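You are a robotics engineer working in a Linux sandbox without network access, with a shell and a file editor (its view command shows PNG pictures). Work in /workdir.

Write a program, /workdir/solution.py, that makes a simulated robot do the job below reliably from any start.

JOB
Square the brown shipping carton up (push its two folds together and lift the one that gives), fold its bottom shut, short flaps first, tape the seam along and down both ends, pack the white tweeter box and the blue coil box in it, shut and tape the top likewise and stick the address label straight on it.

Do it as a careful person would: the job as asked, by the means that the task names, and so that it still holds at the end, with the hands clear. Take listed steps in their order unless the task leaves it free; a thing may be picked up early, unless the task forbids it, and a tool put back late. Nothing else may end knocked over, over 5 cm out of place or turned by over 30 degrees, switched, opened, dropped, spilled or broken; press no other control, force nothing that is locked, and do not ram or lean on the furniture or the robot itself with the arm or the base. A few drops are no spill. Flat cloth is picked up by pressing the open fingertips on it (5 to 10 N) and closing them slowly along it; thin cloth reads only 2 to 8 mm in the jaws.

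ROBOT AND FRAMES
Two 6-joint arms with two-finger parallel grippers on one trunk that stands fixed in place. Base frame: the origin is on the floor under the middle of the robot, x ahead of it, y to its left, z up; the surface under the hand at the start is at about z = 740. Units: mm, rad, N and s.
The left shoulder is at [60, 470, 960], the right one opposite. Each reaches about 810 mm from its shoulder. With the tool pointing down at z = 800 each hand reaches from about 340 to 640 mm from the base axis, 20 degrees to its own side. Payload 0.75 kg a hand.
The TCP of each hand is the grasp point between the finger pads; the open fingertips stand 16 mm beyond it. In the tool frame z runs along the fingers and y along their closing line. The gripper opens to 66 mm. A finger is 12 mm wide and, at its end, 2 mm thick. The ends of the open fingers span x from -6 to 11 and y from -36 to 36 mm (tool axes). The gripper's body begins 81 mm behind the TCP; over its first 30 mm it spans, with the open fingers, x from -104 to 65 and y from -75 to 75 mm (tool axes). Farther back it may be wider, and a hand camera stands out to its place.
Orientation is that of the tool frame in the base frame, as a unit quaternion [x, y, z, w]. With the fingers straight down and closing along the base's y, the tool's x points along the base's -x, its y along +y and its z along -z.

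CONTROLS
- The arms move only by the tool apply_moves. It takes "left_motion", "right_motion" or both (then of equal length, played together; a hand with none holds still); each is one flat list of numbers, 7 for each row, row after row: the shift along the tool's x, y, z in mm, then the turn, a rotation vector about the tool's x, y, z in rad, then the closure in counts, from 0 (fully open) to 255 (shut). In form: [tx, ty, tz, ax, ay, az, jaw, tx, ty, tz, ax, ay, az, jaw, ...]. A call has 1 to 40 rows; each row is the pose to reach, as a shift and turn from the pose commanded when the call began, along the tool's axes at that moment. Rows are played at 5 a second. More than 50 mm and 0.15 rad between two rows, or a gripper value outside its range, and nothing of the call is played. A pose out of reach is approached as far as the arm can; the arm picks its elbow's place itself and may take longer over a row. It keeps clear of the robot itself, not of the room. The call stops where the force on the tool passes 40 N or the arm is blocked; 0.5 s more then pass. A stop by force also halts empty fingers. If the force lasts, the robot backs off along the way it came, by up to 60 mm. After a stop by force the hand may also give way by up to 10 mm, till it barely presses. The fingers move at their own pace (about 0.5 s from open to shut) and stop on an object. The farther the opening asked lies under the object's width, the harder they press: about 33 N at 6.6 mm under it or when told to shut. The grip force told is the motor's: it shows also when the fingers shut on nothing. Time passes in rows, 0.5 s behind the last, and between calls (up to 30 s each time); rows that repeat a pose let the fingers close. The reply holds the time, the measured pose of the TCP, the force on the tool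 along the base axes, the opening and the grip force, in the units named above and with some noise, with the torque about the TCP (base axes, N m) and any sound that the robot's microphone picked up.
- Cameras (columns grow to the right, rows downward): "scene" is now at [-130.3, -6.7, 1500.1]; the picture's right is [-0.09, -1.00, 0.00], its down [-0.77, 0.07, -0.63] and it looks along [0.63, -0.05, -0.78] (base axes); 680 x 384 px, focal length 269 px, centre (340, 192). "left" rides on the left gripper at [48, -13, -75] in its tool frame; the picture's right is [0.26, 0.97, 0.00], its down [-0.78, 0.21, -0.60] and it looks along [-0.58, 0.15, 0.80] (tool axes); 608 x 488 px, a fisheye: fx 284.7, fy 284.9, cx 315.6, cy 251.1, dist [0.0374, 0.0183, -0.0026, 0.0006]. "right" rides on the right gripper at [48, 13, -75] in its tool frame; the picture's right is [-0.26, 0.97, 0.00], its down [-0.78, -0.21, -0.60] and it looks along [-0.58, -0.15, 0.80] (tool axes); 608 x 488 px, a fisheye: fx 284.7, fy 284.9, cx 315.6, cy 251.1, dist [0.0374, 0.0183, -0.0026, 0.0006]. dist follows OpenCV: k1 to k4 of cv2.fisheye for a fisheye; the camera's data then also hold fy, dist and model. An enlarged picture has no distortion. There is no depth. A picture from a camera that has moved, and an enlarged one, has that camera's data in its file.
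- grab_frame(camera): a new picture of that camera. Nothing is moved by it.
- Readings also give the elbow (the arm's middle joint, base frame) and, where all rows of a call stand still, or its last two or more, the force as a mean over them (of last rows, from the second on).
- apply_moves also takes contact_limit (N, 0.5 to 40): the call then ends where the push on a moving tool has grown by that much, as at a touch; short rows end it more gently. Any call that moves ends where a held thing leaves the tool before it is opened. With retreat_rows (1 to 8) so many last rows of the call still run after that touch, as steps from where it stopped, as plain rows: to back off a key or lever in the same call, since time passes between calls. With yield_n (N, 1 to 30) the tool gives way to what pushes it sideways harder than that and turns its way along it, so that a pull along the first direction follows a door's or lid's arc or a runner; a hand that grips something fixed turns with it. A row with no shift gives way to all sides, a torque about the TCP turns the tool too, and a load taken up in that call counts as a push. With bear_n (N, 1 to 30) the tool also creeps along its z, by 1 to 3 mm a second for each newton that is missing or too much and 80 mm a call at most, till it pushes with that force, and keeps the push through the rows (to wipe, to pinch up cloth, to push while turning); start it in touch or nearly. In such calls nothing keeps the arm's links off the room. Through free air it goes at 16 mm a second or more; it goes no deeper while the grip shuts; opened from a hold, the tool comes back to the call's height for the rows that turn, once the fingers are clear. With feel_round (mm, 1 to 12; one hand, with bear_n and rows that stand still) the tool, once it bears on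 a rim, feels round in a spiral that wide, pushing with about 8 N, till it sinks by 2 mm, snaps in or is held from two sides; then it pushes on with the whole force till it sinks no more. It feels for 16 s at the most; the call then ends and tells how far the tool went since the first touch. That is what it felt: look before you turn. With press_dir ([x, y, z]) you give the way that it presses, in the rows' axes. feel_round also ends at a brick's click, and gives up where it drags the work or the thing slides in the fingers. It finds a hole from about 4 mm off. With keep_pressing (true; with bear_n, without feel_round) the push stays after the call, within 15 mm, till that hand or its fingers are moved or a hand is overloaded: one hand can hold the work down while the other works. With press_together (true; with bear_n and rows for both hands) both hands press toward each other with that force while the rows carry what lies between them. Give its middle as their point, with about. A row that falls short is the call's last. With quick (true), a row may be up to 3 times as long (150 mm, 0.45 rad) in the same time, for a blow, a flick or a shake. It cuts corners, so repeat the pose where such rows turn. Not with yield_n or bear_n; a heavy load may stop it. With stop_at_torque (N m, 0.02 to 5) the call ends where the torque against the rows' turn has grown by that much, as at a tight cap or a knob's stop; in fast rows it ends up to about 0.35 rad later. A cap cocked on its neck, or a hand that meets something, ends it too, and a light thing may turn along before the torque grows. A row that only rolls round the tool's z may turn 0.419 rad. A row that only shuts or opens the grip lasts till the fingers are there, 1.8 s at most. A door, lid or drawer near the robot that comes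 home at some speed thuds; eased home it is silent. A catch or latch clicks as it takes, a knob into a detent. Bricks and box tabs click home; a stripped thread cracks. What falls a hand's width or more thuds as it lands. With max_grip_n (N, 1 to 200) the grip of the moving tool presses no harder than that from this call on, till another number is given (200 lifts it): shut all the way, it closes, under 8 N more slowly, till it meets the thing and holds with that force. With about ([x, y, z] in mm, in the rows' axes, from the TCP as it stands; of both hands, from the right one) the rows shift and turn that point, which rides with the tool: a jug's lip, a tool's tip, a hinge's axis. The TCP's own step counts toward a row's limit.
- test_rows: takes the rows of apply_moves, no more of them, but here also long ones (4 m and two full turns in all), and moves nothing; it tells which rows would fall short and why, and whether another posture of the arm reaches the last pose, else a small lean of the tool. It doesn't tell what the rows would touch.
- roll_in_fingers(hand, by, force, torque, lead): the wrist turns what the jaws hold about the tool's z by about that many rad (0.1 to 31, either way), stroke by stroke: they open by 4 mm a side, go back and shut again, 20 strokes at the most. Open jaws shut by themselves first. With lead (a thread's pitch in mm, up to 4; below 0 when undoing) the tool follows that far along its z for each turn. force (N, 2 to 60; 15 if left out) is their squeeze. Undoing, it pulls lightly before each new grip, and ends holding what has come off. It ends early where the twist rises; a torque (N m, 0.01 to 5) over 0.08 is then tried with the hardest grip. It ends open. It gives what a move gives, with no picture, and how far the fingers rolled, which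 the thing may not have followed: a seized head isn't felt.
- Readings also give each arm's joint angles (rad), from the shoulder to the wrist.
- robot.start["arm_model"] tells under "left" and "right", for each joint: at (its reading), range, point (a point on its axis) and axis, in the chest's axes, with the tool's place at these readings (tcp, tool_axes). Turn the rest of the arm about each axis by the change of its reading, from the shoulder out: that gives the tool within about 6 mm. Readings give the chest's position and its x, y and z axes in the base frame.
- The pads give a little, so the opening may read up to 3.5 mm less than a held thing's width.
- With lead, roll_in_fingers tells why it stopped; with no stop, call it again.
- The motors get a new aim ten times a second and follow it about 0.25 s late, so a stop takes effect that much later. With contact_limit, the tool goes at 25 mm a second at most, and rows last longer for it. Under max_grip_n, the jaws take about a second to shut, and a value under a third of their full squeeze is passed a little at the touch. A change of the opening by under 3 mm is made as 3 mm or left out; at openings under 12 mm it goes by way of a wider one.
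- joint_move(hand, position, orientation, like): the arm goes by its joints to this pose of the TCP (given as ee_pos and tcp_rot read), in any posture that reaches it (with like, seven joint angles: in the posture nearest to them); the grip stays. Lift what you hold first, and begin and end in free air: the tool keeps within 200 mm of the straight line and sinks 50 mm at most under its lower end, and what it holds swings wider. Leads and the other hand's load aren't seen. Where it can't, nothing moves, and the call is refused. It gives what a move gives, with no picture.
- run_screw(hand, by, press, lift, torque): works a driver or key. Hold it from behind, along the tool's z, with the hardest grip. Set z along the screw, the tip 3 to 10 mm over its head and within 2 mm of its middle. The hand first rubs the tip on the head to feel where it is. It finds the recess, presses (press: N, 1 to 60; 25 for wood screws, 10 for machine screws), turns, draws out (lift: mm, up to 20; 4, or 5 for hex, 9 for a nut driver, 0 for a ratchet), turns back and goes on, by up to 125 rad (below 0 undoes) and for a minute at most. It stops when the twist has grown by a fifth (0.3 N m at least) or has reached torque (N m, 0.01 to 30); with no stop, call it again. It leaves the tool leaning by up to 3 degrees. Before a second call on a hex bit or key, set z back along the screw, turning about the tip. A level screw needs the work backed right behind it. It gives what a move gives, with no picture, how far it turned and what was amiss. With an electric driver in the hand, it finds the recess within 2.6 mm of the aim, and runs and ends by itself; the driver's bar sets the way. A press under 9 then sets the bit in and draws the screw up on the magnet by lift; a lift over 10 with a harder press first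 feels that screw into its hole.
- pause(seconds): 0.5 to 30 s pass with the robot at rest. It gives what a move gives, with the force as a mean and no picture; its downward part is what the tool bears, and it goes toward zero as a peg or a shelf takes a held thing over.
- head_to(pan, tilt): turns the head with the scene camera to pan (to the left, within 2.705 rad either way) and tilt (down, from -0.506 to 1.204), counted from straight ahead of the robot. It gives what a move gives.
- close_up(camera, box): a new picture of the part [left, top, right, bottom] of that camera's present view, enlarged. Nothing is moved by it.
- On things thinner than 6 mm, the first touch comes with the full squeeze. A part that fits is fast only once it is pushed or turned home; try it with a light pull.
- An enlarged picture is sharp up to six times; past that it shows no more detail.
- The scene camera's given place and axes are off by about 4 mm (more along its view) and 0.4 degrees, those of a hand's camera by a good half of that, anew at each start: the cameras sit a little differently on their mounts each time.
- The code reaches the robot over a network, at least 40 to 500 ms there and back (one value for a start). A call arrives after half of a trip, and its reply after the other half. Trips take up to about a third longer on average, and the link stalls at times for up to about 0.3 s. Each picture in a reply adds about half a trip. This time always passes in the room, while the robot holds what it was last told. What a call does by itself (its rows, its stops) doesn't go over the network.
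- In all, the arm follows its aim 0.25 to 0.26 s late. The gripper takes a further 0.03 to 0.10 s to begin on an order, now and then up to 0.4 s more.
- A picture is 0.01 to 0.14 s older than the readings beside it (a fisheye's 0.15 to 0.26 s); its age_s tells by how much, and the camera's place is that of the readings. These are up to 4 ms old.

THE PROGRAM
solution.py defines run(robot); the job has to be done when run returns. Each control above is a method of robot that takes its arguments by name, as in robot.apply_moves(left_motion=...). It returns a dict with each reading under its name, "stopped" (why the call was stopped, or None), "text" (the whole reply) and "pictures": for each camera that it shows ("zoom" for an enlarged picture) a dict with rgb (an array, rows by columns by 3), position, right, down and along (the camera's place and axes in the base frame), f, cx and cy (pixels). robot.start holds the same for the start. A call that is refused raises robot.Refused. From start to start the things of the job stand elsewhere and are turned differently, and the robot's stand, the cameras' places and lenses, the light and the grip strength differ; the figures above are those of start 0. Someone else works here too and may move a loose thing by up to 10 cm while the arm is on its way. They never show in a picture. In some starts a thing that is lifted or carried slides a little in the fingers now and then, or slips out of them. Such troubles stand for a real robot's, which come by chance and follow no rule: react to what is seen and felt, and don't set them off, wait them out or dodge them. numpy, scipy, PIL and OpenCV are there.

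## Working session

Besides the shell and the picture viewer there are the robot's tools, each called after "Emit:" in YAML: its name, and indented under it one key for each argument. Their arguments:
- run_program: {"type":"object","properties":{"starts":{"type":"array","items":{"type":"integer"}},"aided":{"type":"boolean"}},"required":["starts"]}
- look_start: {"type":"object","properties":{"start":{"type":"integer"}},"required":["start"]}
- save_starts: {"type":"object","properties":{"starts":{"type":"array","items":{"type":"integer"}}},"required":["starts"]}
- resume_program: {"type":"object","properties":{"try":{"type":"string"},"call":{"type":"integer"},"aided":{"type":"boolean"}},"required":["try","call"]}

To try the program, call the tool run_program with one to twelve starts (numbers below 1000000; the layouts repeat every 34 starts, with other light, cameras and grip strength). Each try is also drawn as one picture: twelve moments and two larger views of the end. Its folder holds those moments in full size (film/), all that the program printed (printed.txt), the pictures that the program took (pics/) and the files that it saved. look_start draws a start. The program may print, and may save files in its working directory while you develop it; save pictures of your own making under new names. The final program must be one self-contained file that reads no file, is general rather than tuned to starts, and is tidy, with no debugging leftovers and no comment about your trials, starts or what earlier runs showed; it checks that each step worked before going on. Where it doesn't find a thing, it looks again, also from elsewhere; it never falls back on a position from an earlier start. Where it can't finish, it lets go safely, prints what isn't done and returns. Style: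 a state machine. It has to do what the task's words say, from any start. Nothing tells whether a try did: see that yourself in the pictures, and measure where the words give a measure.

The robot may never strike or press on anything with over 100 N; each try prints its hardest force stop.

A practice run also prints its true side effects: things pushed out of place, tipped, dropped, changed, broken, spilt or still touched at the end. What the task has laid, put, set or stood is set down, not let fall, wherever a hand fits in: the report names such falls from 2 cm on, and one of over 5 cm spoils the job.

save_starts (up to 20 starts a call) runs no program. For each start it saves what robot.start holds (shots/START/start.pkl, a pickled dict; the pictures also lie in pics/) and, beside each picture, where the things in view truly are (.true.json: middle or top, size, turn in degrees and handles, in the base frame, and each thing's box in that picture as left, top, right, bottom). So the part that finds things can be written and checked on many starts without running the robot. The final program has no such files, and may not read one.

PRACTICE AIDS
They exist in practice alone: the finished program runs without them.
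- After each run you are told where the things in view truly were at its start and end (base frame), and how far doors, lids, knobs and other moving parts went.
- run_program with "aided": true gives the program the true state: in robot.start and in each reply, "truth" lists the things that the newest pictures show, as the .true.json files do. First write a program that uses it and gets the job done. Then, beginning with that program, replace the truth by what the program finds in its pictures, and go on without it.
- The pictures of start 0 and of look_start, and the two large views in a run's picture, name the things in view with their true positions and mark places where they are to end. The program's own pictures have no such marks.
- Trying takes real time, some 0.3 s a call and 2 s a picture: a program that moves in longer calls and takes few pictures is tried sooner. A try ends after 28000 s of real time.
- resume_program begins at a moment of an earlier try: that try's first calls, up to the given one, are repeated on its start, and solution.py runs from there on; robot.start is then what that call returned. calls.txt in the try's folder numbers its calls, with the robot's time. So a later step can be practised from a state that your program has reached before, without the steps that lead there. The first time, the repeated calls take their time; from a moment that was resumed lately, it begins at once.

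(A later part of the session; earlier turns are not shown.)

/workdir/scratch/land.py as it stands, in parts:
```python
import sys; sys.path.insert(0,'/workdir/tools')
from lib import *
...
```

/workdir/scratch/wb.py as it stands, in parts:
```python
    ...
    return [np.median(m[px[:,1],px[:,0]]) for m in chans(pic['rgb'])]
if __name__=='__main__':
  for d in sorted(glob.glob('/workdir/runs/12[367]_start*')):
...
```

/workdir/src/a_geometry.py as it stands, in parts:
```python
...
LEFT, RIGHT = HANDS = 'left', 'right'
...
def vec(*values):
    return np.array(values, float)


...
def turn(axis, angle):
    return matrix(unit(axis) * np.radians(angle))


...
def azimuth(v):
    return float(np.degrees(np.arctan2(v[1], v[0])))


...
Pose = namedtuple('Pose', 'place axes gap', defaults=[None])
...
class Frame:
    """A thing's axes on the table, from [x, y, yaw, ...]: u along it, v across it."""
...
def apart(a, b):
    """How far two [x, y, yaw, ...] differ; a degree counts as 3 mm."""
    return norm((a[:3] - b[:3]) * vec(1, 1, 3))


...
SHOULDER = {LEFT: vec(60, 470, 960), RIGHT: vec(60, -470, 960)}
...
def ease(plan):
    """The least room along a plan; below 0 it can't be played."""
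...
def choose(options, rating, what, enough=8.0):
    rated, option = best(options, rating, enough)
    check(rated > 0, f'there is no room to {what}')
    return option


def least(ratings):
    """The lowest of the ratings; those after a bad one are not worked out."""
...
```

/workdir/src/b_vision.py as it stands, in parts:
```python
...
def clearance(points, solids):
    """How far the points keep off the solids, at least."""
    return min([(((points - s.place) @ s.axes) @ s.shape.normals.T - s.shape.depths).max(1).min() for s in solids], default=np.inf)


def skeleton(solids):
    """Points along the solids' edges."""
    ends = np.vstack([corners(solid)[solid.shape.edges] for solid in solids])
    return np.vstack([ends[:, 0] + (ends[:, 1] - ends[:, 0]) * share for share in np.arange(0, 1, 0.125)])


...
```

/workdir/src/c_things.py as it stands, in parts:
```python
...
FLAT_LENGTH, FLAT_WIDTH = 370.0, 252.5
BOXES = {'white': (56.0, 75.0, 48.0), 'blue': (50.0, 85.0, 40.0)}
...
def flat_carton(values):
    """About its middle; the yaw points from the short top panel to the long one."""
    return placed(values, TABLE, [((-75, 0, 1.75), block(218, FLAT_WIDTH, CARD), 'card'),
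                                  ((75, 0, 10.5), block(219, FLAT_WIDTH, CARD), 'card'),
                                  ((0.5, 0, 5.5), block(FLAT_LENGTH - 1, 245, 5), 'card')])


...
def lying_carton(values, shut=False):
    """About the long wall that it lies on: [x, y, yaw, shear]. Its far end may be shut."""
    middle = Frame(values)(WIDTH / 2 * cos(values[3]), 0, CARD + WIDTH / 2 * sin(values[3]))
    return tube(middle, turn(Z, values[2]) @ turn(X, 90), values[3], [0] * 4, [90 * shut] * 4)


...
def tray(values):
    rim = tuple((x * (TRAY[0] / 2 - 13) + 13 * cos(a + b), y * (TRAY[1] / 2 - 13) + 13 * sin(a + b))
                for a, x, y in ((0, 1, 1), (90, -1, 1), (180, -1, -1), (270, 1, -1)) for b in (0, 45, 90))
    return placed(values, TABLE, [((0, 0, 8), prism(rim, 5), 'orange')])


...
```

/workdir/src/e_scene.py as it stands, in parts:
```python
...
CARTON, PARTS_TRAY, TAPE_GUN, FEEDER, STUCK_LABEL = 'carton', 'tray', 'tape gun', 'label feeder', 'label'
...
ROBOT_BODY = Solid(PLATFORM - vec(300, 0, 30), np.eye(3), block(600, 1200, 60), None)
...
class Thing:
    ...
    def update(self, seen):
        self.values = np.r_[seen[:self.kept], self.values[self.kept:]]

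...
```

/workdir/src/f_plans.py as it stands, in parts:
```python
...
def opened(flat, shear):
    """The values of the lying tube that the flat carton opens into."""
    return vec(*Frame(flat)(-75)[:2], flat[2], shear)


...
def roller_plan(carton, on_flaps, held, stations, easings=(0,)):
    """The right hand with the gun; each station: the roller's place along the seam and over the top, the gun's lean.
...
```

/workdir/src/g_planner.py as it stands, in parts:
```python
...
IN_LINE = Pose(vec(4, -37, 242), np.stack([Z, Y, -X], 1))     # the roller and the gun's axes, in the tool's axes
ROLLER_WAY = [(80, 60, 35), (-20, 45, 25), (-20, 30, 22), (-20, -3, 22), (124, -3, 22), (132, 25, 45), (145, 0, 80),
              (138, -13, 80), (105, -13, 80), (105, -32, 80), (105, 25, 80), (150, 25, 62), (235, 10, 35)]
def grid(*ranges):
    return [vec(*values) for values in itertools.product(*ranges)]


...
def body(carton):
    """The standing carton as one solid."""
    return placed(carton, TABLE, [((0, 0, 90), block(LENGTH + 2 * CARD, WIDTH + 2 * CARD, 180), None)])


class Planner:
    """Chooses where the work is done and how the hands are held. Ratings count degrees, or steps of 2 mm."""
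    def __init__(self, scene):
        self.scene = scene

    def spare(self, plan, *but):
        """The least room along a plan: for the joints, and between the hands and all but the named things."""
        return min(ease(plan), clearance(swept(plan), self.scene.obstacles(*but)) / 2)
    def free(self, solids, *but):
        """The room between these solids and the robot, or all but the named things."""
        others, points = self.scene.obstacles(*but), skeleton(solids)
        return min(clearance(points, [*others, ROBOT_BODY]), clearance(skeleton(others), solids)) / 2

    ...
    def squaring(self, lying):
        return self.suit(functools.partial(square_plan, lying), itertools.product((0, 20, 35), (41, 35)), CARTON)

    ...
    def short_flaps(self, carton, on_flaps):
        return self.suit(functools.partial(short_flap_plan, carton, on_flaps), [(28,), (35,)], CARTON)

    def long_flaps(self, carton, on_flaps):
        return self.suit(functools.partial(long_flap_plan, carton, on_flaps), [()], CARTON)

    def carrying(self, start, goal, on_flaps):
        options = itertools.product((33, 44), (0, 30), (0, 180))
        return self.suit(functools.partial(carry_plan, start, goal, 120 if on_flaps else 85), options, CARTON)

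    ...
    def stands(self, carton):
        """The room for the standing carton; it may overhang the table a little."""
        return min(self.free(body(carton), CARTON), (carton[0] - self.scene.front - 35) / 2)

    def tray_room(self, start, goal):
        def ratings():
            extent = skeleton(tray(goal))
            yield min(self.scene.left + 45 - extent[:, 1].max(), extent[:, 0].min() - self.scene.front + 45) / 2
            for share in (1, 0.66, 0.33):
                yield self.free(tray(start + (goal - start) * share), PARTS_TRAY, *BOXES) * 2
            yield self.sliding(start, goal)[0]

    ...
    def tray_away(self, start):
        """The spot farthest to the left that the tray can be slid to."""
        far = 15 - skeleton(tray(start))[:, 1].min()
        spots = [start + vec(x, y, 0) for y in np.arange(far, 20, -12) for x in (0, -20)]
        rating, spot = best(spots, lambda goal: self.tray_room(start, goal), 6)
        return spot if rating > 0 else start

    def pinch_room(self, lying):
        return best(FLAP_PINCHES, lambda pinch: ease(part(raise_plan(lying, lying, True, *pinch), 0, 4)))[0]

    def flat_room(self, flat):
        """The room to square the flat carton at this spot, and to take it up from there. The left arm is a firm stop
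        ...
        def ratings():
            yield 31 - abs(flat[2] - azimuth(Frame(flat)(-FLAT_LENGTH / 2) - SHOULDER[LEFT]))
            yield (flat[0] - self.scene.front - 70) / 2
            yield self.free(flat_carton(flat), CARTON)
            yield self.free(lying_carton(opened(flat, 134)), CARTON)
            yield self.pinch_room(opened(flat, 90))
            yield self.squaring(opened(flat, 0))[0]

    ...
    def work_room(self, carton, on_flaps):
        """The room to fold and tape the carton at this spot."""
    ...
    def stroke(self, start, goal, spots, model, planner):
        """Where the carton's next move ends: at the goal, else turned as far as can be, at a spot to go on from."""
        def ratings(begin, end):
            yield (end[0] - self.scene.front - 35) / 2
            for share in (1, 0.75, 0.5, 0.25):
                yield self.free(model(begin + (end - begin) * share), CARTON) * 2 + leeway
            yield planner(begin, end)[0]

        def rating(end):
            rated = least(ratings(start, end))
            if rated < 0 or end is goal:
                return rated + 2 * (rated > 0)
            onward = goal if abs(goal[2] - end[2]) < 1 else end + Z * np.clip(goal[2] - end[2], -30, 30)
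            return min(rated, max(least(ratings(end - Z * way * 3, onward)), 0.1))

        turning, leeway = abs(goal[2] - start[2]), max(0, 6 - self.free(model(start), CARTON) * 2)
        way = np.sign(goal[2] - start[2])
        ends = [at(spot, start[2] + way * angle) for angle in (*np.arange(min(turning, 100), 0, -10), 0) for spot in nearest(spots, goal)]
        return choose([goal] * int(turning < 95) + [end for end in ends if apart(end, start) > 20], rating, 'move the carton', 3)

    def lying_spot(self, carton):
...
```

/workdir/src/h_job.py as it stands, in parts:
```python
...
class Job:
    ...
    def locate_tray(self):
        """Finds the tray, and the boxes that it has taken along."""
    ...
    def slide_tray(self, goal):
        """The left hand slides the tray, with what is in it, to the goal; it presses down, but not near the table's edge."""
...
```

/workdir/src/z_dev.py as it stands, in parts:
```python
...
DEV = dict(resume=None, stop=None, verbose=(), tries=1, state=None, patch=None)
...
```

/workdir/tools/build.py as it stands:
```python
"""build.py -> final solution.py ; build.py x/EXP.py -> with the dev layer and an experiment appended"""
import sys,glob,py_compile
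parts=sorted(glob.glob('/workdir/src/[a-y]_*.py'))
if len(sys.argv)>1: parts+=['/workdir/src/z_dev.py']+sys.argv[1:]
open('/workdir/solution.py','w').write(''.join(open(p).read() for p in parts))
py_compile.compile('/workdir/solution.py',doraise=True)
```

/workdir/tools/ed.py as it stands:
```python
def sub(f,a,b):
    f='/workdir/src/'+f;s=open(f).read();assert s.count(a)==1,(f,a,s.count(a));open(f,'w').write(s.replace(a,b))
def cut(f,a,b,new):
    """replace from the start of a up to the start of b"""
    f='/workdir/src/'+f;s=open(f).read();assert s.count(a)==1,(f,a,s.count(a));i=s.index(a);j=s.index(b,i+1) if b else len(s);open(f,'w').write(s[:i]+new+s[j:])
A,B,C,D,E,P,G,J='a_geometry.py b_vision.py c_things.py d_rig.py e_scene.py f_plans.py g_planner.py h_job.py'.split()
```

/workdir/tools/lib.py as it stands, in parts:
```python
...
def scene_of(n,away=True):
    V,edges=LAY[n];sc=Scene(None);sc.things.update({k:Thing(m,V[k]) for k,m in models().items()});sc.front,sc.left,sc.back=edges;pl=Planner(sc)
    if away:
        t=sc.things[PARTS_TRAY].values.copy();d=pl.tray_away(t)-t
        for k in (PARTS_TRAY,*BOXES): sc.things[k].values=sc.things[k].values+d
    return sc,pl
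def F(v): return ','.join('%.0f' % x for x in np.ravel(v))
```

```bash
cd /workdir; cat src/f_plans.py; grep -n "def best\|def least\|def choose\|def ease\|def room" -A 12 src/a_geometry.py | grep -v '^--' | cut -d- -f2- | head -70
```

```text
# ---------------------------------------------------------------- plans
# A plan gives each hand its poses, the first of them in free air. A carton's u points to the right.

def part(plan, first, last=None):
    return {hand: poses[first:last] for hand, poses in plan.items()}


def offset(plan, shifts):
    return {hand: [shifted(pose, shifts.get(hand, 0)) for pose in poses] for hand, poses in plan.items()}


def drawn_back(pose):
    return shifted(pose, Z * 20 - pose.axes[:, 2] * 40)


def rim_plan(start, goal, tilt, roll):
    """The left hand takes the tray by its left rim and slides it to the goal."""
    side = 90 * round((90 - start[2]) / 90)

    def grip(values, up, gap):
        out = heading(values[2] + side) * (TRAY[side % 180 // 90] / 2 + (1 if values is start else -4))
        return put(at(values, TABLE + up) + out, tool(values[2] + side + 180, tilt, roll), gap)

    return {LEFT: [grip(start, 90, 27), grip(start, 25, 27), grip(start, 12, 27), grip(goal, 12, 0), grip(goal, 90, 17)]}


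def drag_plan(hand, start, goal, point, toward, tilt, roll):
    """Shut fingertips press on a point of the flat carton and slide it; they go on a little for what they trail."""
    path = [Frame(start + (goal - start) * share)(*point) for share in np.linspace(0, 1, 7)]
    path.append(path[-1] + (path[-1] - path[-2]) * 9 / max(norm(path[-1] - path[-2]), 2))
    stations = [(path[0], 90), (path[0], 22), *((place, 12) for place in path), (path[-1], 90)]
    return {hand: [put(place + Z * up, tool(toward, tilt, roll), 0) for place, up in stations]}


def opened(flat, shear):
    """The values of the lying tube that the flat carton opens into."""
    return vec(*Frame(flat)(-75)[:2], flat[2], shear)


def fold_pad(frame, along, up):
    """The open right hand, with the edge of its outer pad at this point of the lying carton's midline."""
    return put(frame(along, 0, up), turn(frame.v, 14) @ tool(frame.yaw + 90), OPEN, vec(0, -33, 16))


def on_arc(frame, shear, push, up=0.0):
    """The pad at the rising fold, pushing toward the other one."""
    return fold_pad(frame, LENGTH / 2 + 2 + WIDTH * cos(shear) - push, 3 + WIDTH * sin(shear) + up)


def on_wall(frame, shear, up=0.0, tilt=-8):
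    """The edge of the inner pad on the lying tube's upper wall."""
    return put(frame(LENGTH / 2 + 2 + WIDTH * cos(shear) - OPEN, 0, 7 + WIDTH * sin(shear) + up),
               turn(frame.v, tilt) @ tool(frame.yaw + 90), OPEN, vec(0, 33, 16))


def square_plan(lying, swing, tilt):
    """The left fingertips come down behind the left fold, and the right pad beside the right one, to raise it."""
    frame, shear = Frame(lying), lying[3]
    axes, slide = flush(frame.yaw + swing, tilt, frame.u), np.clip(frame.yaw + 63, -20, 20) / 2
    return {LEFT: [put(frame(-LENGTH / 2 - back, slide, up), axes, 0) for back, up in ((25, 90), (9, 9), (7, 0), (7, 0))],
            RIGHT: [on_arc(frame, shear, -8, 87), on_arc(frame, shear, -8, 6), on_arc(frame, 60, 5), on_wall(frame, 135)]}


def raise_plan(lying, goal, on_flaps, swing, tilt):
    """The right hand takes the lying tube by its upper long flap, turns that end up, and stands it at the goal."""
    start, end = Frame(lying), Frame(goal)

    def pinch(across, up, gap):
        return put(start(WIDTH * cos(lying[3]) / 2, across, WIDTH + 3 + up), tool(start.yaw + 90, tilt, -90) @ turn(Y, swing), gap)

    def hang(up, lean):
        return put(end(0, WIDTH / 2, wall_middle(on_flaps) - TABLE + 88 + up), tool(end.yaw + 90, lean, -90) @ turn(Y, swing), 0)

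    held, high = pinch(-92, 22, 0), hang(75 if on_flaps else 110, -8)
    lifted = shifted(held, Z * (high.place[2] - held.place[2]) * 0.75)
    return {RIGHT: [pinch(-135, 70, OPEN), pinch(-143, 0, OPEN), pinch(-88, 0, OPEN), held,
                    between(lifted, high, 0.3), high, hang(40, -5), hang(0, -5), hang(90, 0)]}


def short_flap_plan(carton, on_flaps, tilt):
    """Each hand's inner finger folds a short flap in; then the fingers close over flap and wall to crease it."""
    frame, hinge = Frame(carton), wall_middle(on_flaps) - TABLE + SHORT_HINGE
    stations = [(-25, 120, OPEN), (-16, 56, OPEN)]
    stations += [(54 * sin(a) - 2 * cos(a), 54 * cos(a) + 2 * sin(a), OPEN) for a in (*range(0, 121, 15), 130)]
    stations += [(26, -36, 30), (16, -36, 20), (42, -30, OPEN), (50, 10, OPEN), (45, 110, OPEN)]
    plan = {}
    for hand, side, lean in ((LEFT, -1, tilt), (RIGHT, 1, 12)):
        axes = turn(frame.u, 12) @ tool(frame.yaw + 90 + 90 * side, lean, 90 * side)
        inner = -np.sign(axes[:, 1] @ frame.u) * side
        plan[hand] = [put(frame(side * (LENGTH / 2 - inward), 15, hinge + up), axes, gap, TIP + Y * inner * gap / 2)
                      for inward, up, gap in stations]
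    return plan


def hold_pose(carton, on_flaps, up, along=-78.0, across=0.0, gap=60):
    """The left hand over the long flaps."""
    frame = Frame(carton)
    return put(frame(along, across, wall_middle(on_flaps) - TABLE + LONG_HINGE + up), tool(frame.yaw, 40, 180), gap)


def long_flap_plan(carton, on_flaps):
    """The left hand folds the near long flap and the right hand the far one, opposite each other."""
    frame, hinge = Frame(carton), wall_middle(on_flaps) - TABLE + LONG_HINGE
    stations = [(118, 115), (118, 58), (84, 58), (62, 56), (42, 50), (28, 34), (22, 15), (24, 0)]
    return {LEFT: [hold_pose(carton, on_flaps, up, -48, -min(across, 106), 0) for across, up in stations],
            RIGHT: [put(frame(-62, across, hinge + up), tool(frame.yaw + 180, 30, 180), 0) for across, up in stations]}


def carry_plan(start, goal, up, lean, swing, roll):
    """Both hands' shut tips squeeze the standing carton and slide it from start to goal. The tools lean off their
    walls, and swing by so much at most toward an easy azimuth."""
    side = 90 * round((-72 - (start[2] + goal[2]) / 2) / 90)
    stations = [(start, 195, 24), (start, up, 14)]
    stations += [(start + (goal - start) * gone, up, 0) for gone in np.linspace(0, 1, 7)]
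    stations += [(goal, up, 16), (goal, 195, 24)]
    plan = {LEFT: [], RIGHT: []}
    for values, height, gap in stations:
        for hand, inward, easy in ((LEFT, values[2] + side, -75), (RIGHT, values[2] + side + 180, 120)):
            point = at(values, TABLE + height) - heading(inward) * ((WIDTH if side % 180 else LENGTH) / 2 + CARD + gap)
            swung = np.clip(wrap(easy - inward), -swing, swing)
            axes = flush(inward + swung, np.degrees(np.arcsin(sin(lean) / cos(swung))), heading(inward))
            plan[hand].append(put(point, axes @ turn(Z, roll), 0))
    return plan


def tip_plan(carton, lying, lean, first, roll):
    """Both hands squeeze the short walls near the robot, and lay the carton over on its far wall. The tools turn
    along about its length, from the angle `first`. Its foot is brought back in the air, as it would jam on the table."""
    start, end = Frame(carton), Frame(lying)
    top = wall_middle(True) - TABLE

    def pair(angle, gap, up):
        share = min(angle / 66, 1)
        foot = start(0, WIDTH / 2 + 1) * (1 - share) + end(0, -top) * share
        frame = Frame([*foot[:2], start.yaw + (end.yaw - start.yaw) * share])
        across, height = -132 * cos(angle) + (top + 3) * sin(angle), 132 * sin(angle) + (top + 3) * cos(angle)
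        return {hand: put(frame(side * (LENGTH / 2 + CARD + gap), across, height + up),
                          turn(frame.u, first - min(angle, 60)) @ tool(frame.yaw + 90 + 90 * side, lean, roll), 0)
                for hand, side in ((LEFT, -1), (RIGHT, 1))}

    poses = [pair(0, 24, 70), pair(0, 14, 0), pair(0, 0, 0), *(pair(a, 0, 9) for a in (5, 15, 30, 45, 60)),
             pair(70, 0, 6), pair(80, 0, 4), pair(87, 2, 2), pair(87, 18, 4), pair(87, 24, 60)]
    return {hand: [both[hand] for both in poses] for hand in HANDS}


def gun_plan(values, roll=0, draw=None):
    """The right hand takes the gun by its handle and raises it, drawing its roller along the table, till it hangs in line."""
    frame, draw = Frame(values), draw or np.clip(norm(values[:2] - SHOULDER[RIGHT][:2]) - 280, 30, 170)
    arc = [Pose(frame(245 - 245 * cos(rise) + 28 * sin(rise) - draw * min(rise / 40, 1), 0, 245 * sin(rise) + 28 * cos(rise)),
                tool(frame.yaw, tilt, roll), 0) for rise, tilt in ((0, 0), (15, 0), (30, 5), (40, 20), (48, 41), (62, 28), (76, 13))]
    return {RIGHT: [shifted(arc[0], Z * 90, OPEN), shifted(arc[0], 0, OPEN), *arc[1:], shifted(arc[-1], Z * 40),
                    Pose(vec(430, -560, 1130), tool(frame.yaw, 10, roll), 0)]}


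def shove_plan(start, goal, lean, along, tilt, roll):
    """The right hand takes the lying gun by its handle and slides it to the goal."""
    stations = [(0, 90, 46), (0, 0, 46), *((gone, 0, 0) for gone in (0.25, 0.5, 0.75, 1)), (1, 0, 46), (1, 90, 46)]
    frames = [(Frame(start + (goal - start) * gone), up, gap) for gone, up, gap in stations]
    return {RIGHT: [Pose(frame(along, 0, 28 + up), turn(frame.u, lean) @ tool(frame.yaw, tilt, roll), gap)
                    for frame, up, gap in frames]}


def topple_plan(edge, way, swing, tilt):
    """The shut right fingertips tip the upright gun over this edge; they rise along its side as they push."""
    arc = [(88 * sin(angle) - 50 * cos(angle), 88 * cos(angle) + 65 * sin(angle)) for angle in (0, 15, 30, 45)]
    return {RIGHT: [put(edge + way * along + Z * up, tool(azimuth(way) + swing, tilt), 0)
                    for along, up in ((-80, 200), (-80, 80), *arc, (15, 200))]}


def roller_plan(carton, on_flaps, held, stations, easings=(0,)):
    """The right hand with the gun; each station: the roller's place along the seam and over the top, the gun's lean.
    The lean is eased where the wrist has no room for it."""
    frame, top = Frame(carton), wall_middle(on_flaps) - TABLE + LONG_HINGE + 1.5

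    def pose(along, up, lean):
        x = -Z * cos(lean) - frame.u * sin(lean)
        return put(frame(along, 0, top + up), np.stack([x, np.cross(frame.v, x), frame.v], 1) @ held.axes.T, 0, held.place)

    return {RIGHT: [best((pose(along, up, lean - less) for less in easings), functools.partial(room, RIGHT), 2.5)[1]
                    for along, up, lean in stations]}


def pack_plan(name, values, carton, floor, tilt, side):
    """The right hand takes a box across its width, and sets it down in the middle of the carton."""
    frame, grip = Frame(carton), BOXES[name][2] - 20
    take, leave = tool(values[2] + side, tilt), tool(frame.yaw + 90, tilt)
    over = wall_middle(False) + LONG_HINGE + FLAP + grip + 32
    away = at(values, TABLE) - frame.middle
    beside = frame.middle + unit(away) * min(norm(away), 220)
    return {RIGHT: [*(put(at(values, TRAY_FLOOR + grip + up), take, gap) for up, gap in ((75, OPEN), (0, OPEN), (60, 0))),
                    put(at(beside, over), take, 0),
                    *(put(at(frame(0, 20), z), leave, 0) for z in (over, floor + grip + 20, floor + grip - 3))]}


def peel_plan(values, swing, roll, tilt):
    """The left hand pinches the label's free end and lifts it off the feeder."""
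    frame = Frame(values)
    stations = [(-20, 90, 30), (-24, 12, 30), (0, 0, 30), (0, 0, 0), (-5, 20, 0), (-10, 60, 0), (-30, 140, 0)]
    return {LEFT: [put(frame(along - 43, 0, FEEDER_TOP - TABLE + up), tool(frame.yaw + swing, tilt, roll), gap)
                   for along, up, gap in stations]}


def pinched(swing, roll):
    """The label's middle and axes in the tool's axes, as that pinch takes it."""
    axes = turn(Y, -swing * roll / 90) @ np.stack([Z, X, Y], 1)
    return Pose(TIP + axes[:, 0] * 43, axes)


def label_spot(carton):
    return vec(*Frame(carton)(0, -22)[:2], carton[2])


def lay_plan(spot, held, roll, tilt):
    """The left hand lays the label down straight, from its far end on, lets go and draws back."""
    frame, top = Frame(spot), wall_middle(False) - TABLE + LONG_HINGE + 2
    axes = tool(frame.yaw, tilt, roll) @ turn(Y, np.degrees(np.arctan(held.axes[2, 1] / held.axes[0, 1])))
    stations = [(-15, 100, 0), (-15, 75, 0), (-27, 50, 0), (-37, 30, 0), (-41, 15, 0), (-43, 7, 0),
                (-43, 9, 10), (-52, 10, 10), (-65, 12, 10), (-80, 25, 10), (-90, 70, 10)]
    pinched = TIP + X * (held.place - held.axes[:, 0] * 43)[0]
    return {LEFT: [put(frame(along, 0, top + up), axes, gap, pinched) for along, up, gap in stations]}


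def view_pose(carton, on_flaps):
    """The right hand's camera looks along the carton's top, and at its right end."""
    frame = Frame(carton)
    return put(frame(215, 0, wall_middle(on_flaps) - TABLE + LONG_HINGE + 75), tool(frame.yaw + 180, 5), OPEN)


def dab_pose(spot, along, up):
    """The half open right fingertips over the label."""
    frame = Frame(spot)
    return put(frame(along, 0, wall_middle(False) - TABLE + LONG_HINGE + 2 + up), tool(frame.yaw + 180, 25, 180), 46)
196:def room(hand, pose):
    """The room, in degrees or steps of 3 mm, that is left to the joints' ends and to the robot's own body."""
    q, w, points = inverse(hand, pose), wrist(hand, pose), hull(pose)
    joints = np.degrees(min((q - LOWEST).min(), (HIGHEST - q).min()))
    platform = np.maximum(points[:, 0] - PLATFORM[0], points[:, 2] - PLATFORM[2]).min() - 5
    return min(joints, (np.hypot(w[0], w[1]) - 175) / 3, platform / 3)


def filled(poses):
    """The poses, with more of them between."""
    path = poses[:1]
    for a, b in zip(poses, poses[1:]):
        n = steps(a, b, 40, 0.2)
218:def ease(plan):
    """The least room along a plan; below 0 it can't be played."""
    least = np.inf
    for hand, poses in plan.items():
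        path = filled(poses)
        jump = np.abs(np.diff([inverse(hand, p) for p in path + path[-1:]], axis=0)).max()
        least = min(least, min(room(hand, p) for p in path), 100 * (1.2 - jump))
    return least


228:def best(options, rating, enough=8.0):
    """The first option that is rated well enough, else the best one; with its rating."""
    found = (-np.inf, None)
    for option in options:
        found = max(found, (rating(option), option), key=lambda rated: rated[0])
        if found[0] >= enough:
            break
    return found


238:def choose(options, rating, what, enough=8.0):
    rated, option = best(options, rating, enough)
    check(rated > 0, f'there is no room to {what}')
    return option


244:def least(ratings):
    """The lowest of the ratings; those after a bad one are not worked out."""
    lowest = np.inf
    for rating in ratings:
        lowest = min(lowest, rating)
        if lowest < 0:
            break
    return lowest
```

```bash
cd /workdir/tools; cat > ../scratch/l4.py <<'E'
import sys; sys.path.insert(0,'/workdir/tools')
from lib import *
def parts_flat(pl,flat):
    return [31 - abs(flat[2] - azimuth(Frame(flat)(-FLAT_LENGTH / 2) - SHOULDER[LEFT])),(flat[0] - pl.scene.front - 70) / 2,pl.free(flat_carton(flat), CARTON),pl.free(lying_carton(opened(flat, 134)), CARTON),pl.pinch_room(opened(flat, 90)),pl.squaring(opened(flat, 0))[0]]
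def parts_work(pl,c,on):
    return [pl.stands(c),pl.long_flaps(c,on)[0],pl.short_flaps(c,on)[0]]+[ease(roller_plan(c,on, Pose(p @ IN_LINE.place, p @ IN_LINE.axes), ROLLER_WAY)) for p in (turn(Y,-2),turn(Y,13))]
def report(sc,pl):
    spots=grid(range(330, 480, 20), range(-440, -260, 20), (-88, -80, -72, -64))
    r=sorted(((pl.flat_room(s),tuple(s)) for s in spots),reverse=True)[:3]
    for v,s in r: print(' flat',F(s),'%.1f'%v,F(parts_flat(pl,vec(*s))))
    for on in (True,False):
        r=sorted(((pl.work_room(s,on),tuple(s)) for s in grid(range(312, 400, 12), range(-260, -160, 10), (-85, -92, -99))),reverse=True)[:2]
        for v,s in r: print(' work',on,F(s),'%.1f'%v,F(parts_work(pl,vec(*s),on)))
if __name__=='__main__':
    sc,pl=scene_of(4);print(F(sc.things[PARTS_TRAY].values),sc.things[FEEDER].values);report(sc,pl)
    t=sc.things.pop(FEEDER);print('no feeder');report(sc,pl);sc.things[FEEDER]=t
    for k in (PARTS_TRAY,*BOXES): del sc.things[k]
    print('no tray');report(sc,pl)
E
time python3 ../scratch/l4.py
```

```text
313,-1,79 [461. -99.  10.]
 flat 410,-440,-72 -0.0 27,68,3,-0,-14,-99
 flat 370,-420,-88 -0.1 10,48,26,-0,9,-48
 flat 350,-420,-80 -0.2 21,38,12,-0,6,-29
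 work True 312,-220,-92 1.4 1,13,13,2,9
 work True 312,-230,-92 1.2 5,7,8,1,9
 work False 324,-240,-85 4.1 6,6,5,4,13
 work False 312,-240,-85 4.0 9,5,4,5,13
no feeder
 flat 430,-340,-88 2.7 3,78,14,9,9,3
 flat 410,-340,-88 2.0 4,68,24,9,11,2
 flat 430,-320,-88 1.8 2,78,13,2,16,2
 work True 324,-230,-92 1.8 6,4,4,2,10
 work True 312,-220,-92 1.4 1,13,13,2,9
 work False 324,-240,-85 4.1 9,6,5,4,13
 work False 312,-240,-85 4.0 9,5,4,5,13
no tray
 flat 390,-380,-72 0.1 27,58,3,0,5,0
 flat 410,-440,-72 -0.0 27,68,3,-0,-14,-99
 flat 370,-420,-88 -0.1 10,48,26,-0,9,-48
 work True 312,-170,-85 5.2 8,7,26,5,14
 work True 312,-180,-85 4.1 8,6,23,4,13
 work False 312,-190,-85 8.5 8,9,12,10,19
 work False 312,-200,-85 7.9 9,8,12,9,17
real	0m28.498s
user	0m28.233s
sys	0m0.083s
```

```bash
cd /workdir/tools; cat > ../scratch/l4b.py <<'E'
import sys; sys.path.insert(0,'/workdir/scratch')
from l4 import *
def setup(ty,fd):
    sc,pl=scene_of(4)
    d=vec(313,ty,79)-sc.things[PARTS_TRAY].values; d[2]=0
    for k in (PARTS_TRAY,*BOXES): sc.things[k].values=sc.things[k].values+d
    sc.things[FEEDER].values=sc.things[FEEDER].values+vec(*fd,0)
    return sc,pl
for ty,fd in eval(sys.argv[1]):
    sc,pl=setup(ty,fd);print('tray',ty,'feeder',fd)
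    spots=grid(range(330, 450, 10), range(-420, -300, 10), (-92,-88, -84,-80,-76, -72, -68))
    r=sorted(((pl.flat_room(s),tuple(s)) for s in spots),reverse=True)
    r=[x for x in r if x[0]>=0][:3]
    for v,s in r: print(' flat',F(s),'%.1f'%v,F(parts_flat(pl,vec(*s))))
E
(python3 ../scratch/l4b.py "[(-1,(0,0)),(20,(0,0)),(35,(0,0))]" > ../scratch/o1.txt &  python3 ../scratch/l4b.py "[(20,(0,20)),(20,(0,35)),(20,(25,25))]" > ../scratch/o2.txt; wait); cat ../scratch/o[12].txt; python3 - <<'E'
import cv2
a=cv2.imread('/workdir/shots/4/pics/000_scene.png')[120:290,230:520];b=cv2.imread('/workdir/shots/4/pics/000_left.png')
import numpy as np
a=cv2.resize(a,None,fx=488/170,fy=488/170,interpolation=cv2.INTER_CUBIC)[:488];cv2.imwrite('/workdir/scratch/m.png',np.hstack([a,b]))
E
```

```text
tray -1 feeder (0, 0)
 flat 330,-380,-84 0.5 16,28,10,0,10,1
 flat 340,-360,-84 0.4 15,32,1,0,8,0
 flat 330,-330,-84 0.4 15,28,3,0,9,0
tray 20 feeder (0, 0)
 flat 340,-360,-84 0.5 15,32,1,0,8,2
 flat 330,-360,-84 0.5 16,28,6,0,9,3
 flat 330,-370,-84 0.5 16,28,6,0,10,4
tray 35 feeder (0, 0)
 flat 340,-360,-84 0.5 15,32,1,0,8,6
 flat 330,-350,-84 0.5 15,28,5,0,9,5
 flat 330,-360,-84 0.5 16,28,6,0,9,6
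tray 20 feeder (0, 20)
 flat 330,-360,-84 0.5 16,28,10,0,9,3
 flat 330,-390,-88 0.4 12,28,11,0,10,2
 flat 340,-340,-84 0.4 14,32,1,0,9,0
tray 20 feeder (0, 35)
 flat 330,-390,-88 2.3 12,28,11,2,10,2
 flat 340,-390,-84 2.0 16,32,12,3,10,2
 flat 330,-380,-88 2.0 11,28,11,2,8,3
tray 20 feeder (25, 25)
 flat 330,-390,-88 1.9 12,28,11,2,10,2
 flat 370,-380,-76 1.5 23,48,13,2,10,2
 flat 370,-370,-76 1.3 23,48,13,2,10,1
```

View /workdir/scratch/m.png

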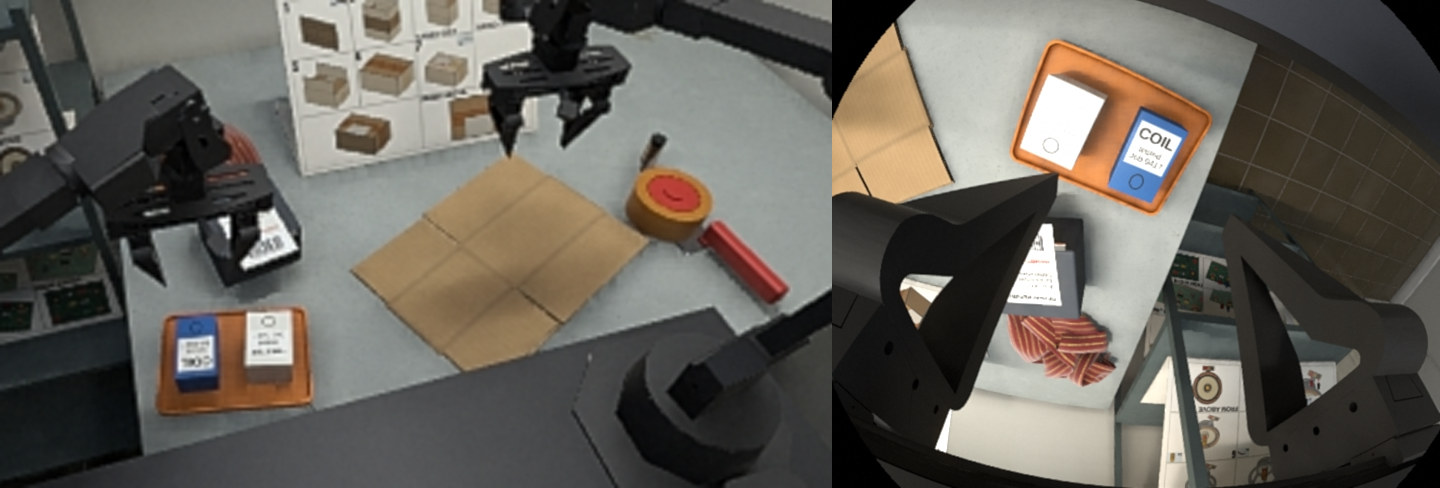

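```bash
cd /workdir/tools; grep -n "PLATFORM =" ../src/*.py; grep -n "def clearance" -A 12 ../src/a_geometry.py;  grep -n "def skeleton" -A 8 ../src/a_geometry.py; cat > ../scratch/l4c.py <<'E'
import sys; sys.path.insert(0,'/workdir/scratch')
from l4 import *
def setup(ty,fd):
    sc,pl=scene_of(4)
    d=vec(313,ty,79)-sc.things[PARTS_TRAY].values; d[2]=0
    for k in (PARTS_TRAY,*BOXES): sc.things[k].values=sc.things[k].values+d
    sc.things[FEEDER].values=sc.things[FEEDER].values+vec(*fd,0)
    return sc,pl
def each(sc,solids):
    return ' '.join('%s %.0f'%(k[:5],min(clearance(skeleton(solids),t),clearance(skeleton(t),solids))) for k,t in [(k,t.solids) for k,t in sc.things.items() if k!=CARTON]+[('body',[ROBOT_BODY])])
if __name__=='__main__':
  sc,pl=setup(25,(0,0))
  for s in [(330,-370,-84),(340,-380,-84),(350,-385,-80),(360,-390,-78),(330,-390,-88),(345,-400,-88)]:
    s=vec(*s);print(F(s),F(parts_flat(pl,s)),'|',each(sc,lying_carton(opened(s,134))),'|',each(sc,lying_carton(opened(s,110))))
E
python3 ../scratch/l4c.py
```

```text
../src/a_geometry.py:147:PLATFORM = vec(180, 0, 833)
330,-370,-84 16,28,6,0,10,5 | tray 47 white 40 blue 95 tape  183 label 1 body 1 | tray 73 white 73 blue 145 tape  238 label -1 body 6
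340,-380,-84 16,32,11,0,10,2 | tray 58 white 41 blue 104 tape  175 label 0 body 10 | tray 79 white 78 blue 153 tape  228 label 7 body 15
350,-385,-80 20,38,10,0,10,2 | tray 58 white 43 blue 105 tape  170 label 1 body 2 | tray 80 white 84 blue 153 tape  221 label 9 body 12
360,-390,-78 22,42,11,-1,10,0 | tray 58 white 46 blue 108 tape  165 label -2 body 3 | tray 86 white 88 blue 156 tape  214 label 11 body 14
330,-390,-88 12,28,11,-0,10,2 | tray 59 white 47 blue 119 tape  167 label -1 body 18 | tray 91 white 88 blue 169 tape  218 label 10 body 20
345,-400,-88 11,35,16,-2,10,-3 | tray 71 white 57 blue 126 tape  160 label -4 body 29 | tray 98 white 88 blue 177 tape  208 label 18 body 33
```

```bash
cd /workdir; cat > x/l4.py <<'E'
DEV.update(tries=1)
def _mr(self):
    import os
    fd=eval(os.environ.get('FD','(0,40)')); ty=float(os.environ.get('TY',25))
    self.slide_tray(vec(313,ty,79)); self.things[FEEDER].values=self.things[FEEDER].values+vec(*fd,0)
    return self.lay_out
DEV['mock']=dict(make_room=_mr)
E
python3 tools/build.py x/l4.py; (FD="(0,40)" python3 tools/mock.py 4 2>&1 | tail -3 | cut -c1-500 &  FD="(0,70)" TY=30 python3 tools/mock.py 4 2>&1 | tail -3 | cut -c1-500; wait)
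```

```text
survey 0 | lay_out 18 | push_open 35 | raise_fold 48 | overbend 49 | stand_up 59 | fold_short 71 | fold_long 81 | hold_flaps 92 | take_gun 98 | tape 106 | check_tape 118 | hold_flaps 120 | take_gun 158 | tape 164 | check_tape 176 | lay_over 178 | stand_up2 189 | pack2 199 | pack2 220 | fold_short2 229 | fold_long2 246 | hold_flaps2 255 | take_gun2 270 | tape2 276 | check_tape2 288 | hold_flaps2 290 | hold_flaps: the carton does not come to its spot
calls 376
mock 4 calls 376 rows 4906 pics 4
survey 0 | lay_out 18 | push_open 47 | raise_fold 58 | overbend 59 | stand_up 69 | fold_short 81 | fold_long 91 | hold_flaps 102 | take_gun 108 | tape 116 | check_tape 128 | hold_flaps 130 | take_gun 167 | tape 173 | check_tape 185 | lay_over 187 | stand_up2 207 | pack2 217 | pack2 227 | fold_short2 236 | fold_long2 254 | hold_flaps2 263 | take_gun2 270 | tape2 276 | check_tape2 288 | hold_flaps2 290 | hold_flaps: the carton does not come to its spot
calls 377
mock 4 calls 377 rows 4838 pics 4
```

```bash
cd /workdir/tools; python3 - <<'E'
from ed import *
sub(G,'''            extent = skeleton(tray(goal))
            yield min(self.scene.left + 45 - extent[:, 1].max(), extent[:, 0].min() - self.scene.front + 45) / 2
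''','''            yield min(self.scene.left - 45 - goal[1], skeleton(tray(goal))[:, 0].min() - self.scene.front + 45) / 2
''')
E
cd ..; cat > x/l4.py <<'E'
DEV.update(tries=1)
def _mr(self):
    import os
    fd=eval(os.environ.get('FD','(0,40)'))
    self.slide_tray(self.planner.tray_away(self.locate_tray())); self.things[FEEDER].values=self.things[FEEDER].values+vec(*fd,0)
    return self.lay_out
DEV['mock']=dict(make_room=_mr)
_st=Planner.stroke
def _s(self,start,goal,*a):
    r=_st(self,start,goal,*a); print('\n  stroke',F(start),'->',F(r),'goal',F(goal),'tray',F(self.scene.things[PARTS_TRAY].values),end=' ');return r
Planner.stroke=_s
E
python3 tools/build.py x/l4.py; FD="(0,40)" python3 tools/mock.py 4 2>&1 | cut -c1-300
```

```text
survey 0 | lay_out 18 | 
  stroke 373,-439,-65 -> 350,-370,-68 goal 330,-380,-88 tray 313,11,79 
  stroke 350,-370,-68 -> 350,-400,-68 goal 330,-380,-88 tray 313,11,79 
  stroke 350,-400,-68 -> 350,-370,-68 goal 330,-380,-88 tray 313,11,79 
  stroke 350,-370,-68 -> 350,-400,-68 goal 330,-380,-88 tray 313,11,79 
  stroke 350,-400,-68 -> 350,-370,-68 goal 330,-380,-88 tray 313,11,79 
  stroke 350,-370,-68 -> 350,-400,-68 goal 330,-380,-88 tray 313,11,79 
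  stroke 350,-400,-68 -> 350,-370,-68 goal 330,-380,-88 tray 313,11,79 
  stroke 350,-370,-68 -> 350,-400,-68 goal 330,-380,-88 tray 313,11,79 
  stroke 350,-400,-68 -> 350,-370,-68 goal 330,-380,-88 tray 313,11,79 lay_out: the flat carton does not come to its spot
calls 66
mock 4 calls 66 rows 581 pics 1
```

```bash
cd /workdir; sed -i 's/self.scene.left - 45 - goal\[1\]/self.scene.left - 30 - goal[1]/' src/g_planner.py; python3 tools/build.py x/l4.py; (FD="(0,40)" python3 tools/mock.py 4 2>&1 | cut -c1-250 > scratch/o1.txt & FD="(0,70)" python3 tools/mock.py 4 2>&1 | cut -c1-250 > scratch/o2.txt; wait); cat scratch/o[12].txt
```

```text
survey 0 | lay_out 18 | 
  stroke 373,-439,-65 -> 350,-340,-68 goal 330,-380,-88 tray 313,35,79 
  stroke 350,-340,-68 -> 350,-340,-78 goal 330,-380,-88 tray 313,35,79 
  stroke 350,-340,-78 -> 390,-310,-88 goal 330,-380,-88 tray 313,35,79 
  stroke 390,-310,-88 -> 330,-380,-88 goal 330,-380,-88 tray 313,35,79 push_open 42 | raise_fold 55 | overbend 56 | stand_up 66 | fold_short 78 | fold_long 88 | hold_flaps 97 | take_gun 102 | tape 110 | check_tape 122 | hold_flaps 124 | 
  stroke 312,-190,-272 -> 335,-220,-232 goal 312,-190,-92 tray 313,35,79 
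  stroke 335,-220,-232 -> 335,-220,-202 goal 312,-190,-92 tray 313,35,79 
  stroke 335,-220,-202 -> 335,-250,-122 goal 312,-190,-92 tray 313,35,79 
  stroke 335,-250,-122 -> 335,-250,-92 goal 312,-190,-92 tray 313,35,79 
  stroke 335,-250,-92 -> 312,-190,-92 goal 312,-190,-92 tray 313,35,79 take_gun 173 | tape 179 | check_tape 191 | lay_over 193 | 
  stroke 312,-190,-92 -> 324,-220,-85 goal 324,-220,-85 tray 313,35,79 stand_up2 211 | pack2 221 | pack2 242 | fold_short2 251 | 
  stroke 345,-290,-90 -> 312,-200,-85 goal 312,-200,-85 tray 313,47,79 fold_long2 278 | hold_flaps2 287 | take_gun2 294 | tape2 300 | check_tape2 312 | hold_flaps2 314 | 
  stroke 312,-200,-265 -> 335,-220,-245 goal 312,-200,-85 tray 313,47,79 
  stroke 335,-220,-245 -> 360,-220,-245 goal 312,-200,-85 tray 313,47,79 
  stroke 360,-220,-245 -> 335,-220,-245 goal 312,-200,-85 tray 313,47,79 
  stroke 335,-220,-245 -> 360,-220,-245 goal 312,-200,-85 tray 313,47,79 
  stroke 360,-220,-245 -> 335,-220,-245 goal 312,-200,-85 tray 313,47,79 
  stroke 335,-220,-245 -> 360,-220,-245 goal 312,-200,-85 tray 313,47,79 
  stroke 360,-220,-245 -> 335,-220,-245 goal 312,-200,-85 tray 313,47,79 
  stroke 335,-220,-245 -> 360,-220,-245 goal 312,-200,-85 tray 313,47,79 
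  stroke 360,-220,-245 -> 335,-220,-245 goal 312,-200,-85 tray 313,47,79 hold_flaps: the carton does not come to its spot
calls 401
mock 4 calls 401 rows 5098 pics 4
survey 0 | lay_out 18 | 
  stroke 373,-439,-65 -> 350,-310,-65 goal 330,-380,-88 tray 313,35,79 
  stroke 350,-310,-65 -> 370,-310,-78 goal 330,-380,-88 tray 313,35,79 
  stroke 370,-310,-78 -> 350,-310,-88 goal 330,-380,-88 tray 313,35,79 
  stroke 350,-310,-88 -> 330,-380,-88 goal 330,-380,-88 tray 313,35,79 push_open 44 | raise_fold 57 | overbend 58 | stand_up 68 | fold_short 80 | fold_long 90 | hold_flaps 101 | take_gun 108 | tape 116 | check_tape 128 | hold_flaps 130 | 
  stroke 348,-200,-272 -> 335,-220,-212 goal 348,-200,-92 tray 313,35,79 
  stroke 335,-220,-212 -> 360,-220,-142 goal 348,-200,-92 tray 313,35,79 
  stroke 360,-220,-142 -> 360,-220,-112 goal 348,-200,-92 tray 313,35,79 
  stroke 360,-220,-112 -> 348,-200,-92 goal 348,-200,-92 tray 313,35,79 take_gun 164 | tape 170 | check_tape 182 | lay_over 184 | stand_up2 195 | pack2 205 | pack2 224 | fold_short2 233 | 
  stroke 345,-290,-90 -> 336,-210,-92 goal 336,-210,-92 tray 313,47,79 fold_long2 260 | hold_flaps2 269 | take_gun2 276 | tape2 282 | check_tape2 294 | hold_flaps2 296 | 
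  stroke 336,-210,-272 -> 335,-190,-212 goal 336,-210,-92 tray 313,47,79 
  stroke 335,-190,-212 -> 360,-220,-152 goal 336,-210,-92 tray 313,47,79 
  stroke 360,-220,-152 -> 360,-250,-152 goal 336,-210,-92 tray 313,47,79 
  stroke 360,-250,-152 -> 360,-220,-152 goal 336,-210,-92 tray 313,47,79 
  stroke 360,-220,-152 -> 360,-250,-152 goal 336,-210,-92 tray 313,47,79 
  stroke 360,-250,-152 -> 360,-220,-152 goal 336,-210,-92 tray 313,47,79 
  stroke 360,-220,-152 -> 360,-250,-152 goal 336,-210,-92 tray 313,47,79 
  stroke 360,-250,-152 -> 360,-220,-152 goal 336,-210,-92 tray 313,47,79 
  stroke 360,-220,-152 -> 360,-250,-152 goal 336,-210,-92 tray 313,47,79 hold_flaps: the carton does not come to its spot
calls 382
mock 4 calls 382 rows 5063 pics 4
```

```bash
cd /workdir; sed -i 's|yield min(self.scene.left - 30 - goal\[1\], skeleton(tray(goal))\[:, 0\].min() - self.scene.front + 45) / 2|yield min(self.scene.left - 38 - goal[1], (skeleton(tray(goal))[:, 0].min() - self.scene.front + 45) / 2)|' src/g_planner.py; cd tools; cat > ../scratch/l4d.py <<'E'
import sys; sys.path.insert(0,'/workdir/scratch')
from l4c import *
sc,pl=setup(35,eval(sys.argv[1]))
for k in BOXES: del sc.things[k]
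for yaw in range(-270,-85,15):
    out=[]
    for x,y in itertools.product((310,335,360),(-190,-220,-250,-280)):
        a,b=vec(x,y,yaw),vec(x,y,yaw+15)
        fr=min(pl.free(body(a),CARTON),pl.free(body(b),CARTON))*2
        r=pl.carrying(a,b,False)[0] if fr>0 else -99
        out.append('%4.0f'%r if fr>0 else '   .')
    print(yaw,' |'.join(''.join(out[i:i+4]) for i in (0,4,8)))
E
(python3 ../scratch/l4d.py "(0,40)" > ../scratch/o1.txt & python3 ../scratch/l4d.py "(25,35)" > ../scratch/o2.txt; wait); paste ../scratch/o[12].txt
```

```text
-270    .  11  12  11 |   .   .  16  13 |   .   .  13  10	-270    .  11  12  11 |   .  11  16  13 |   .   .  13  11
-255    .   7   7   7 |   .   8   8   8 |   .  10  10   9	-255    .   7   7   7 |   .   8   8   8 |   .  10  10   9
-240    .   .   .   . |   .   6   6   5 |   .   8   8   8	-240    .   .   .   . |   .   6   6   5 |   .   8   8   8
-225    .   .   .   . |   .   4   2   2 |   .  -1  -1  -1	-225    .   .   .   . |   .   4   2   2 |   .  -1  -1  -1
-210    .   .   .   . |  12   6   2  -6 |   4   2   2 -35	-210    .   .   .   . |  12   6   4  -6 |  11   2   2 -35
-195   10  17  14   4 |   .  15  10   7 |   .  14   6   7	-195   10  17  14   4 |   .  15  10   7 |   .  15   7   7
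-180   15  15   8   9 |   .  15  10  11 |   .   .  10   7	-180   15  15   8   9 |   .  15  10  11 |   .  10  10   7
-165    .   .   .   . |   .  10  10   8 |   .   .  12   8	-165    .   .   .   . |  10  10  10   8 |   .  15  12   8
-150    .   .   .   . |   .   8   8   0 |   .   .   8   3	-150    .   .   .   . |   .   8   8   0 |   .   9   8   3
-135    .   .   .   . |   .   2   2  -6 |   .   7   4  -0	-135    .   .   .   . |   .   2   2  -6 |   .   7   4  -0
-120    .   4   4   2 |   .   6   2   2 |   .   4   2  -4	-120    .   4   4   2 |   .   9   2   2 |   .   5   2  -4
-105    .  17  17  14 |   .   .  12  10 |   .   .  11   3	-105   17  17  17  14 |   .   9  12  10 |   .   .  14   8
-90    .  11  12  11 |   .   .  16  13 |   .   .  13  10	-90    .  11  12  11 |   .  11  16  13 |   .   .  13  11
```

```bash
cd /workdir/tools; python3 - <<'E'
from ed import *
sub(G,'''        self.scene = scene

    def spare''','''        self.scene = scene
        self.turned = True      # the carton's last stroke did not only shift it

    def spare''')
sub(G,'''            return min(rated, max(least(ratings(end - Z * way * 3, onward)), 0.1))
''','''            return min(rated, max(least(ratings(end - Z * way * 3, onward)), 0.1)) / (1 if self.turned or end[2] != start[2] else 100)
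''')
sub(G,'''        return choose([goal] * int(turning < 95) + [end for end in ends if apart(end, start) > 20], rating, 'move the carton', 3)
''','''        chosen = choose([goal] * int(turning < 95) + [end for end in ends if apart(end, start) > 20], rating, 'move the carton', 3)
        self.turned = chosen[2] != start[2]
        return chosen
''')
E
cd ..; python3 tools/build.py x/l4.py; (FD="(0,40)" python3 tools/mock.py 4 2>&1 | cut -c1-250 > scratch/o1.txt & FD="(15,35)" python3 tools/mock.py 4 2>&1 | cut -c1-250 > scratch/o2.txt; wait); cat scratch/o1.txt; tail -3 scratch/o2.txt
```

```text
survey 0 | lay_out 18 | 
  stroke 373,-439,-65 -> 350,-340,-68 goal 330,-380,-88 tray 313,35,79 
  stroke 350,-340,-68 -> 350,-340,-78 goal 330,-380,-88 tray 313,35,79 
  stroke 350,-340,-78 -> 390,-310,-88 goal 330,-380,-88 tray 313,35,79 
  stroke 390,-310,-88 -> 330,-380,-88 goal 330,-380,-88 tray 313,35,79 push_open 42 | raise_fold 55 | overbend 56 | stand_up 66 | fold_short 78 | fold_long 88 | hold_flaps 97 | take_gun 102 | tape 110 | check_tape 122 | hold_flaps 124 | 
  stroke 312,-190,-272 -> 335,-220,-232 goal 312,-190,-92 tray 313,35,79 
  stroke 335,-220,-232 -> 335,-220,-202 goal 312,-190,-92 tray 313,35,79 
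  stroke 335,-220,-202 -> 335,-250,-122 goal 312,-190,-92 tray 313,35,79 
  stroke 335,-250,-122 -> 335,-250,-92 goal 312,-190,-92 tray 313,35,79 
  stroke 335,-250,-92 -> 312,-190,-92 goal 312,-190,-92 tray 313,35,79 take_gun 173 | tape 179 | check_tape 191 | lay_over 193 | 
  stroke 312,-190,-92 -> 324,-220,-85 goal 324,-220,-85 tray 313,35,79 stand_up2 211 | pack2 221 | pack2 242 | fold_short2 251 | 
  stroke 345,-290,-90 -> 312,-220,-92 goal 312,-220,-92 tray 313,20,79 fold_long2 269 | hold_flaps2 278 | take_gun2 285 | tape2 291 | check_tape2 303 | hold_flaps2 305 | 
  stroke 312,-220,-272 -> 335,-220,-252 goal 312,-220,-92 tray 313,20,79 
  stroke 335,-220,-252 -> 335,-250,-252 goal 312,-220,-92 tray 313,20,79 
  stroke 335,-250,-252 -> 335,-250,-242 goal 312,-220,-92 tray 313,20,79 
  stroke 335,-250,-242 -> 335,-220,-202 goal 312,-220,-92 tray 313,20,79 
  stroke 335,-220,-202 -> 360,-250,-152 goal 312,-220,-92 tray 313,20,79 
  stroke 360,-250,-152 -> 335,-220,-112 goal 312,-220,-92 tray 313,20,79 
  stroke 335,-220,-112 -> 312,-220,-92 goal 312,-220,-92 tray 313,20,79 take_gun2 376 | tape2 382 | check_tape2 394 | take_label2 396 | take_label: there is no room to stick the label on
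calls 400
mock 4 calls 400 rows 5466 pics 5
  stroke 335,-220,-112 -> 324,-220,-92 goal 324,-220,-92 tray 313,20,79 take_gun2 360 | tape2 366 | check_tape2 378 | take_label2 380 | take_label: there is no room to stick the label on
calls 384
mock 4 calls 384 rows 5308 pics 5
```

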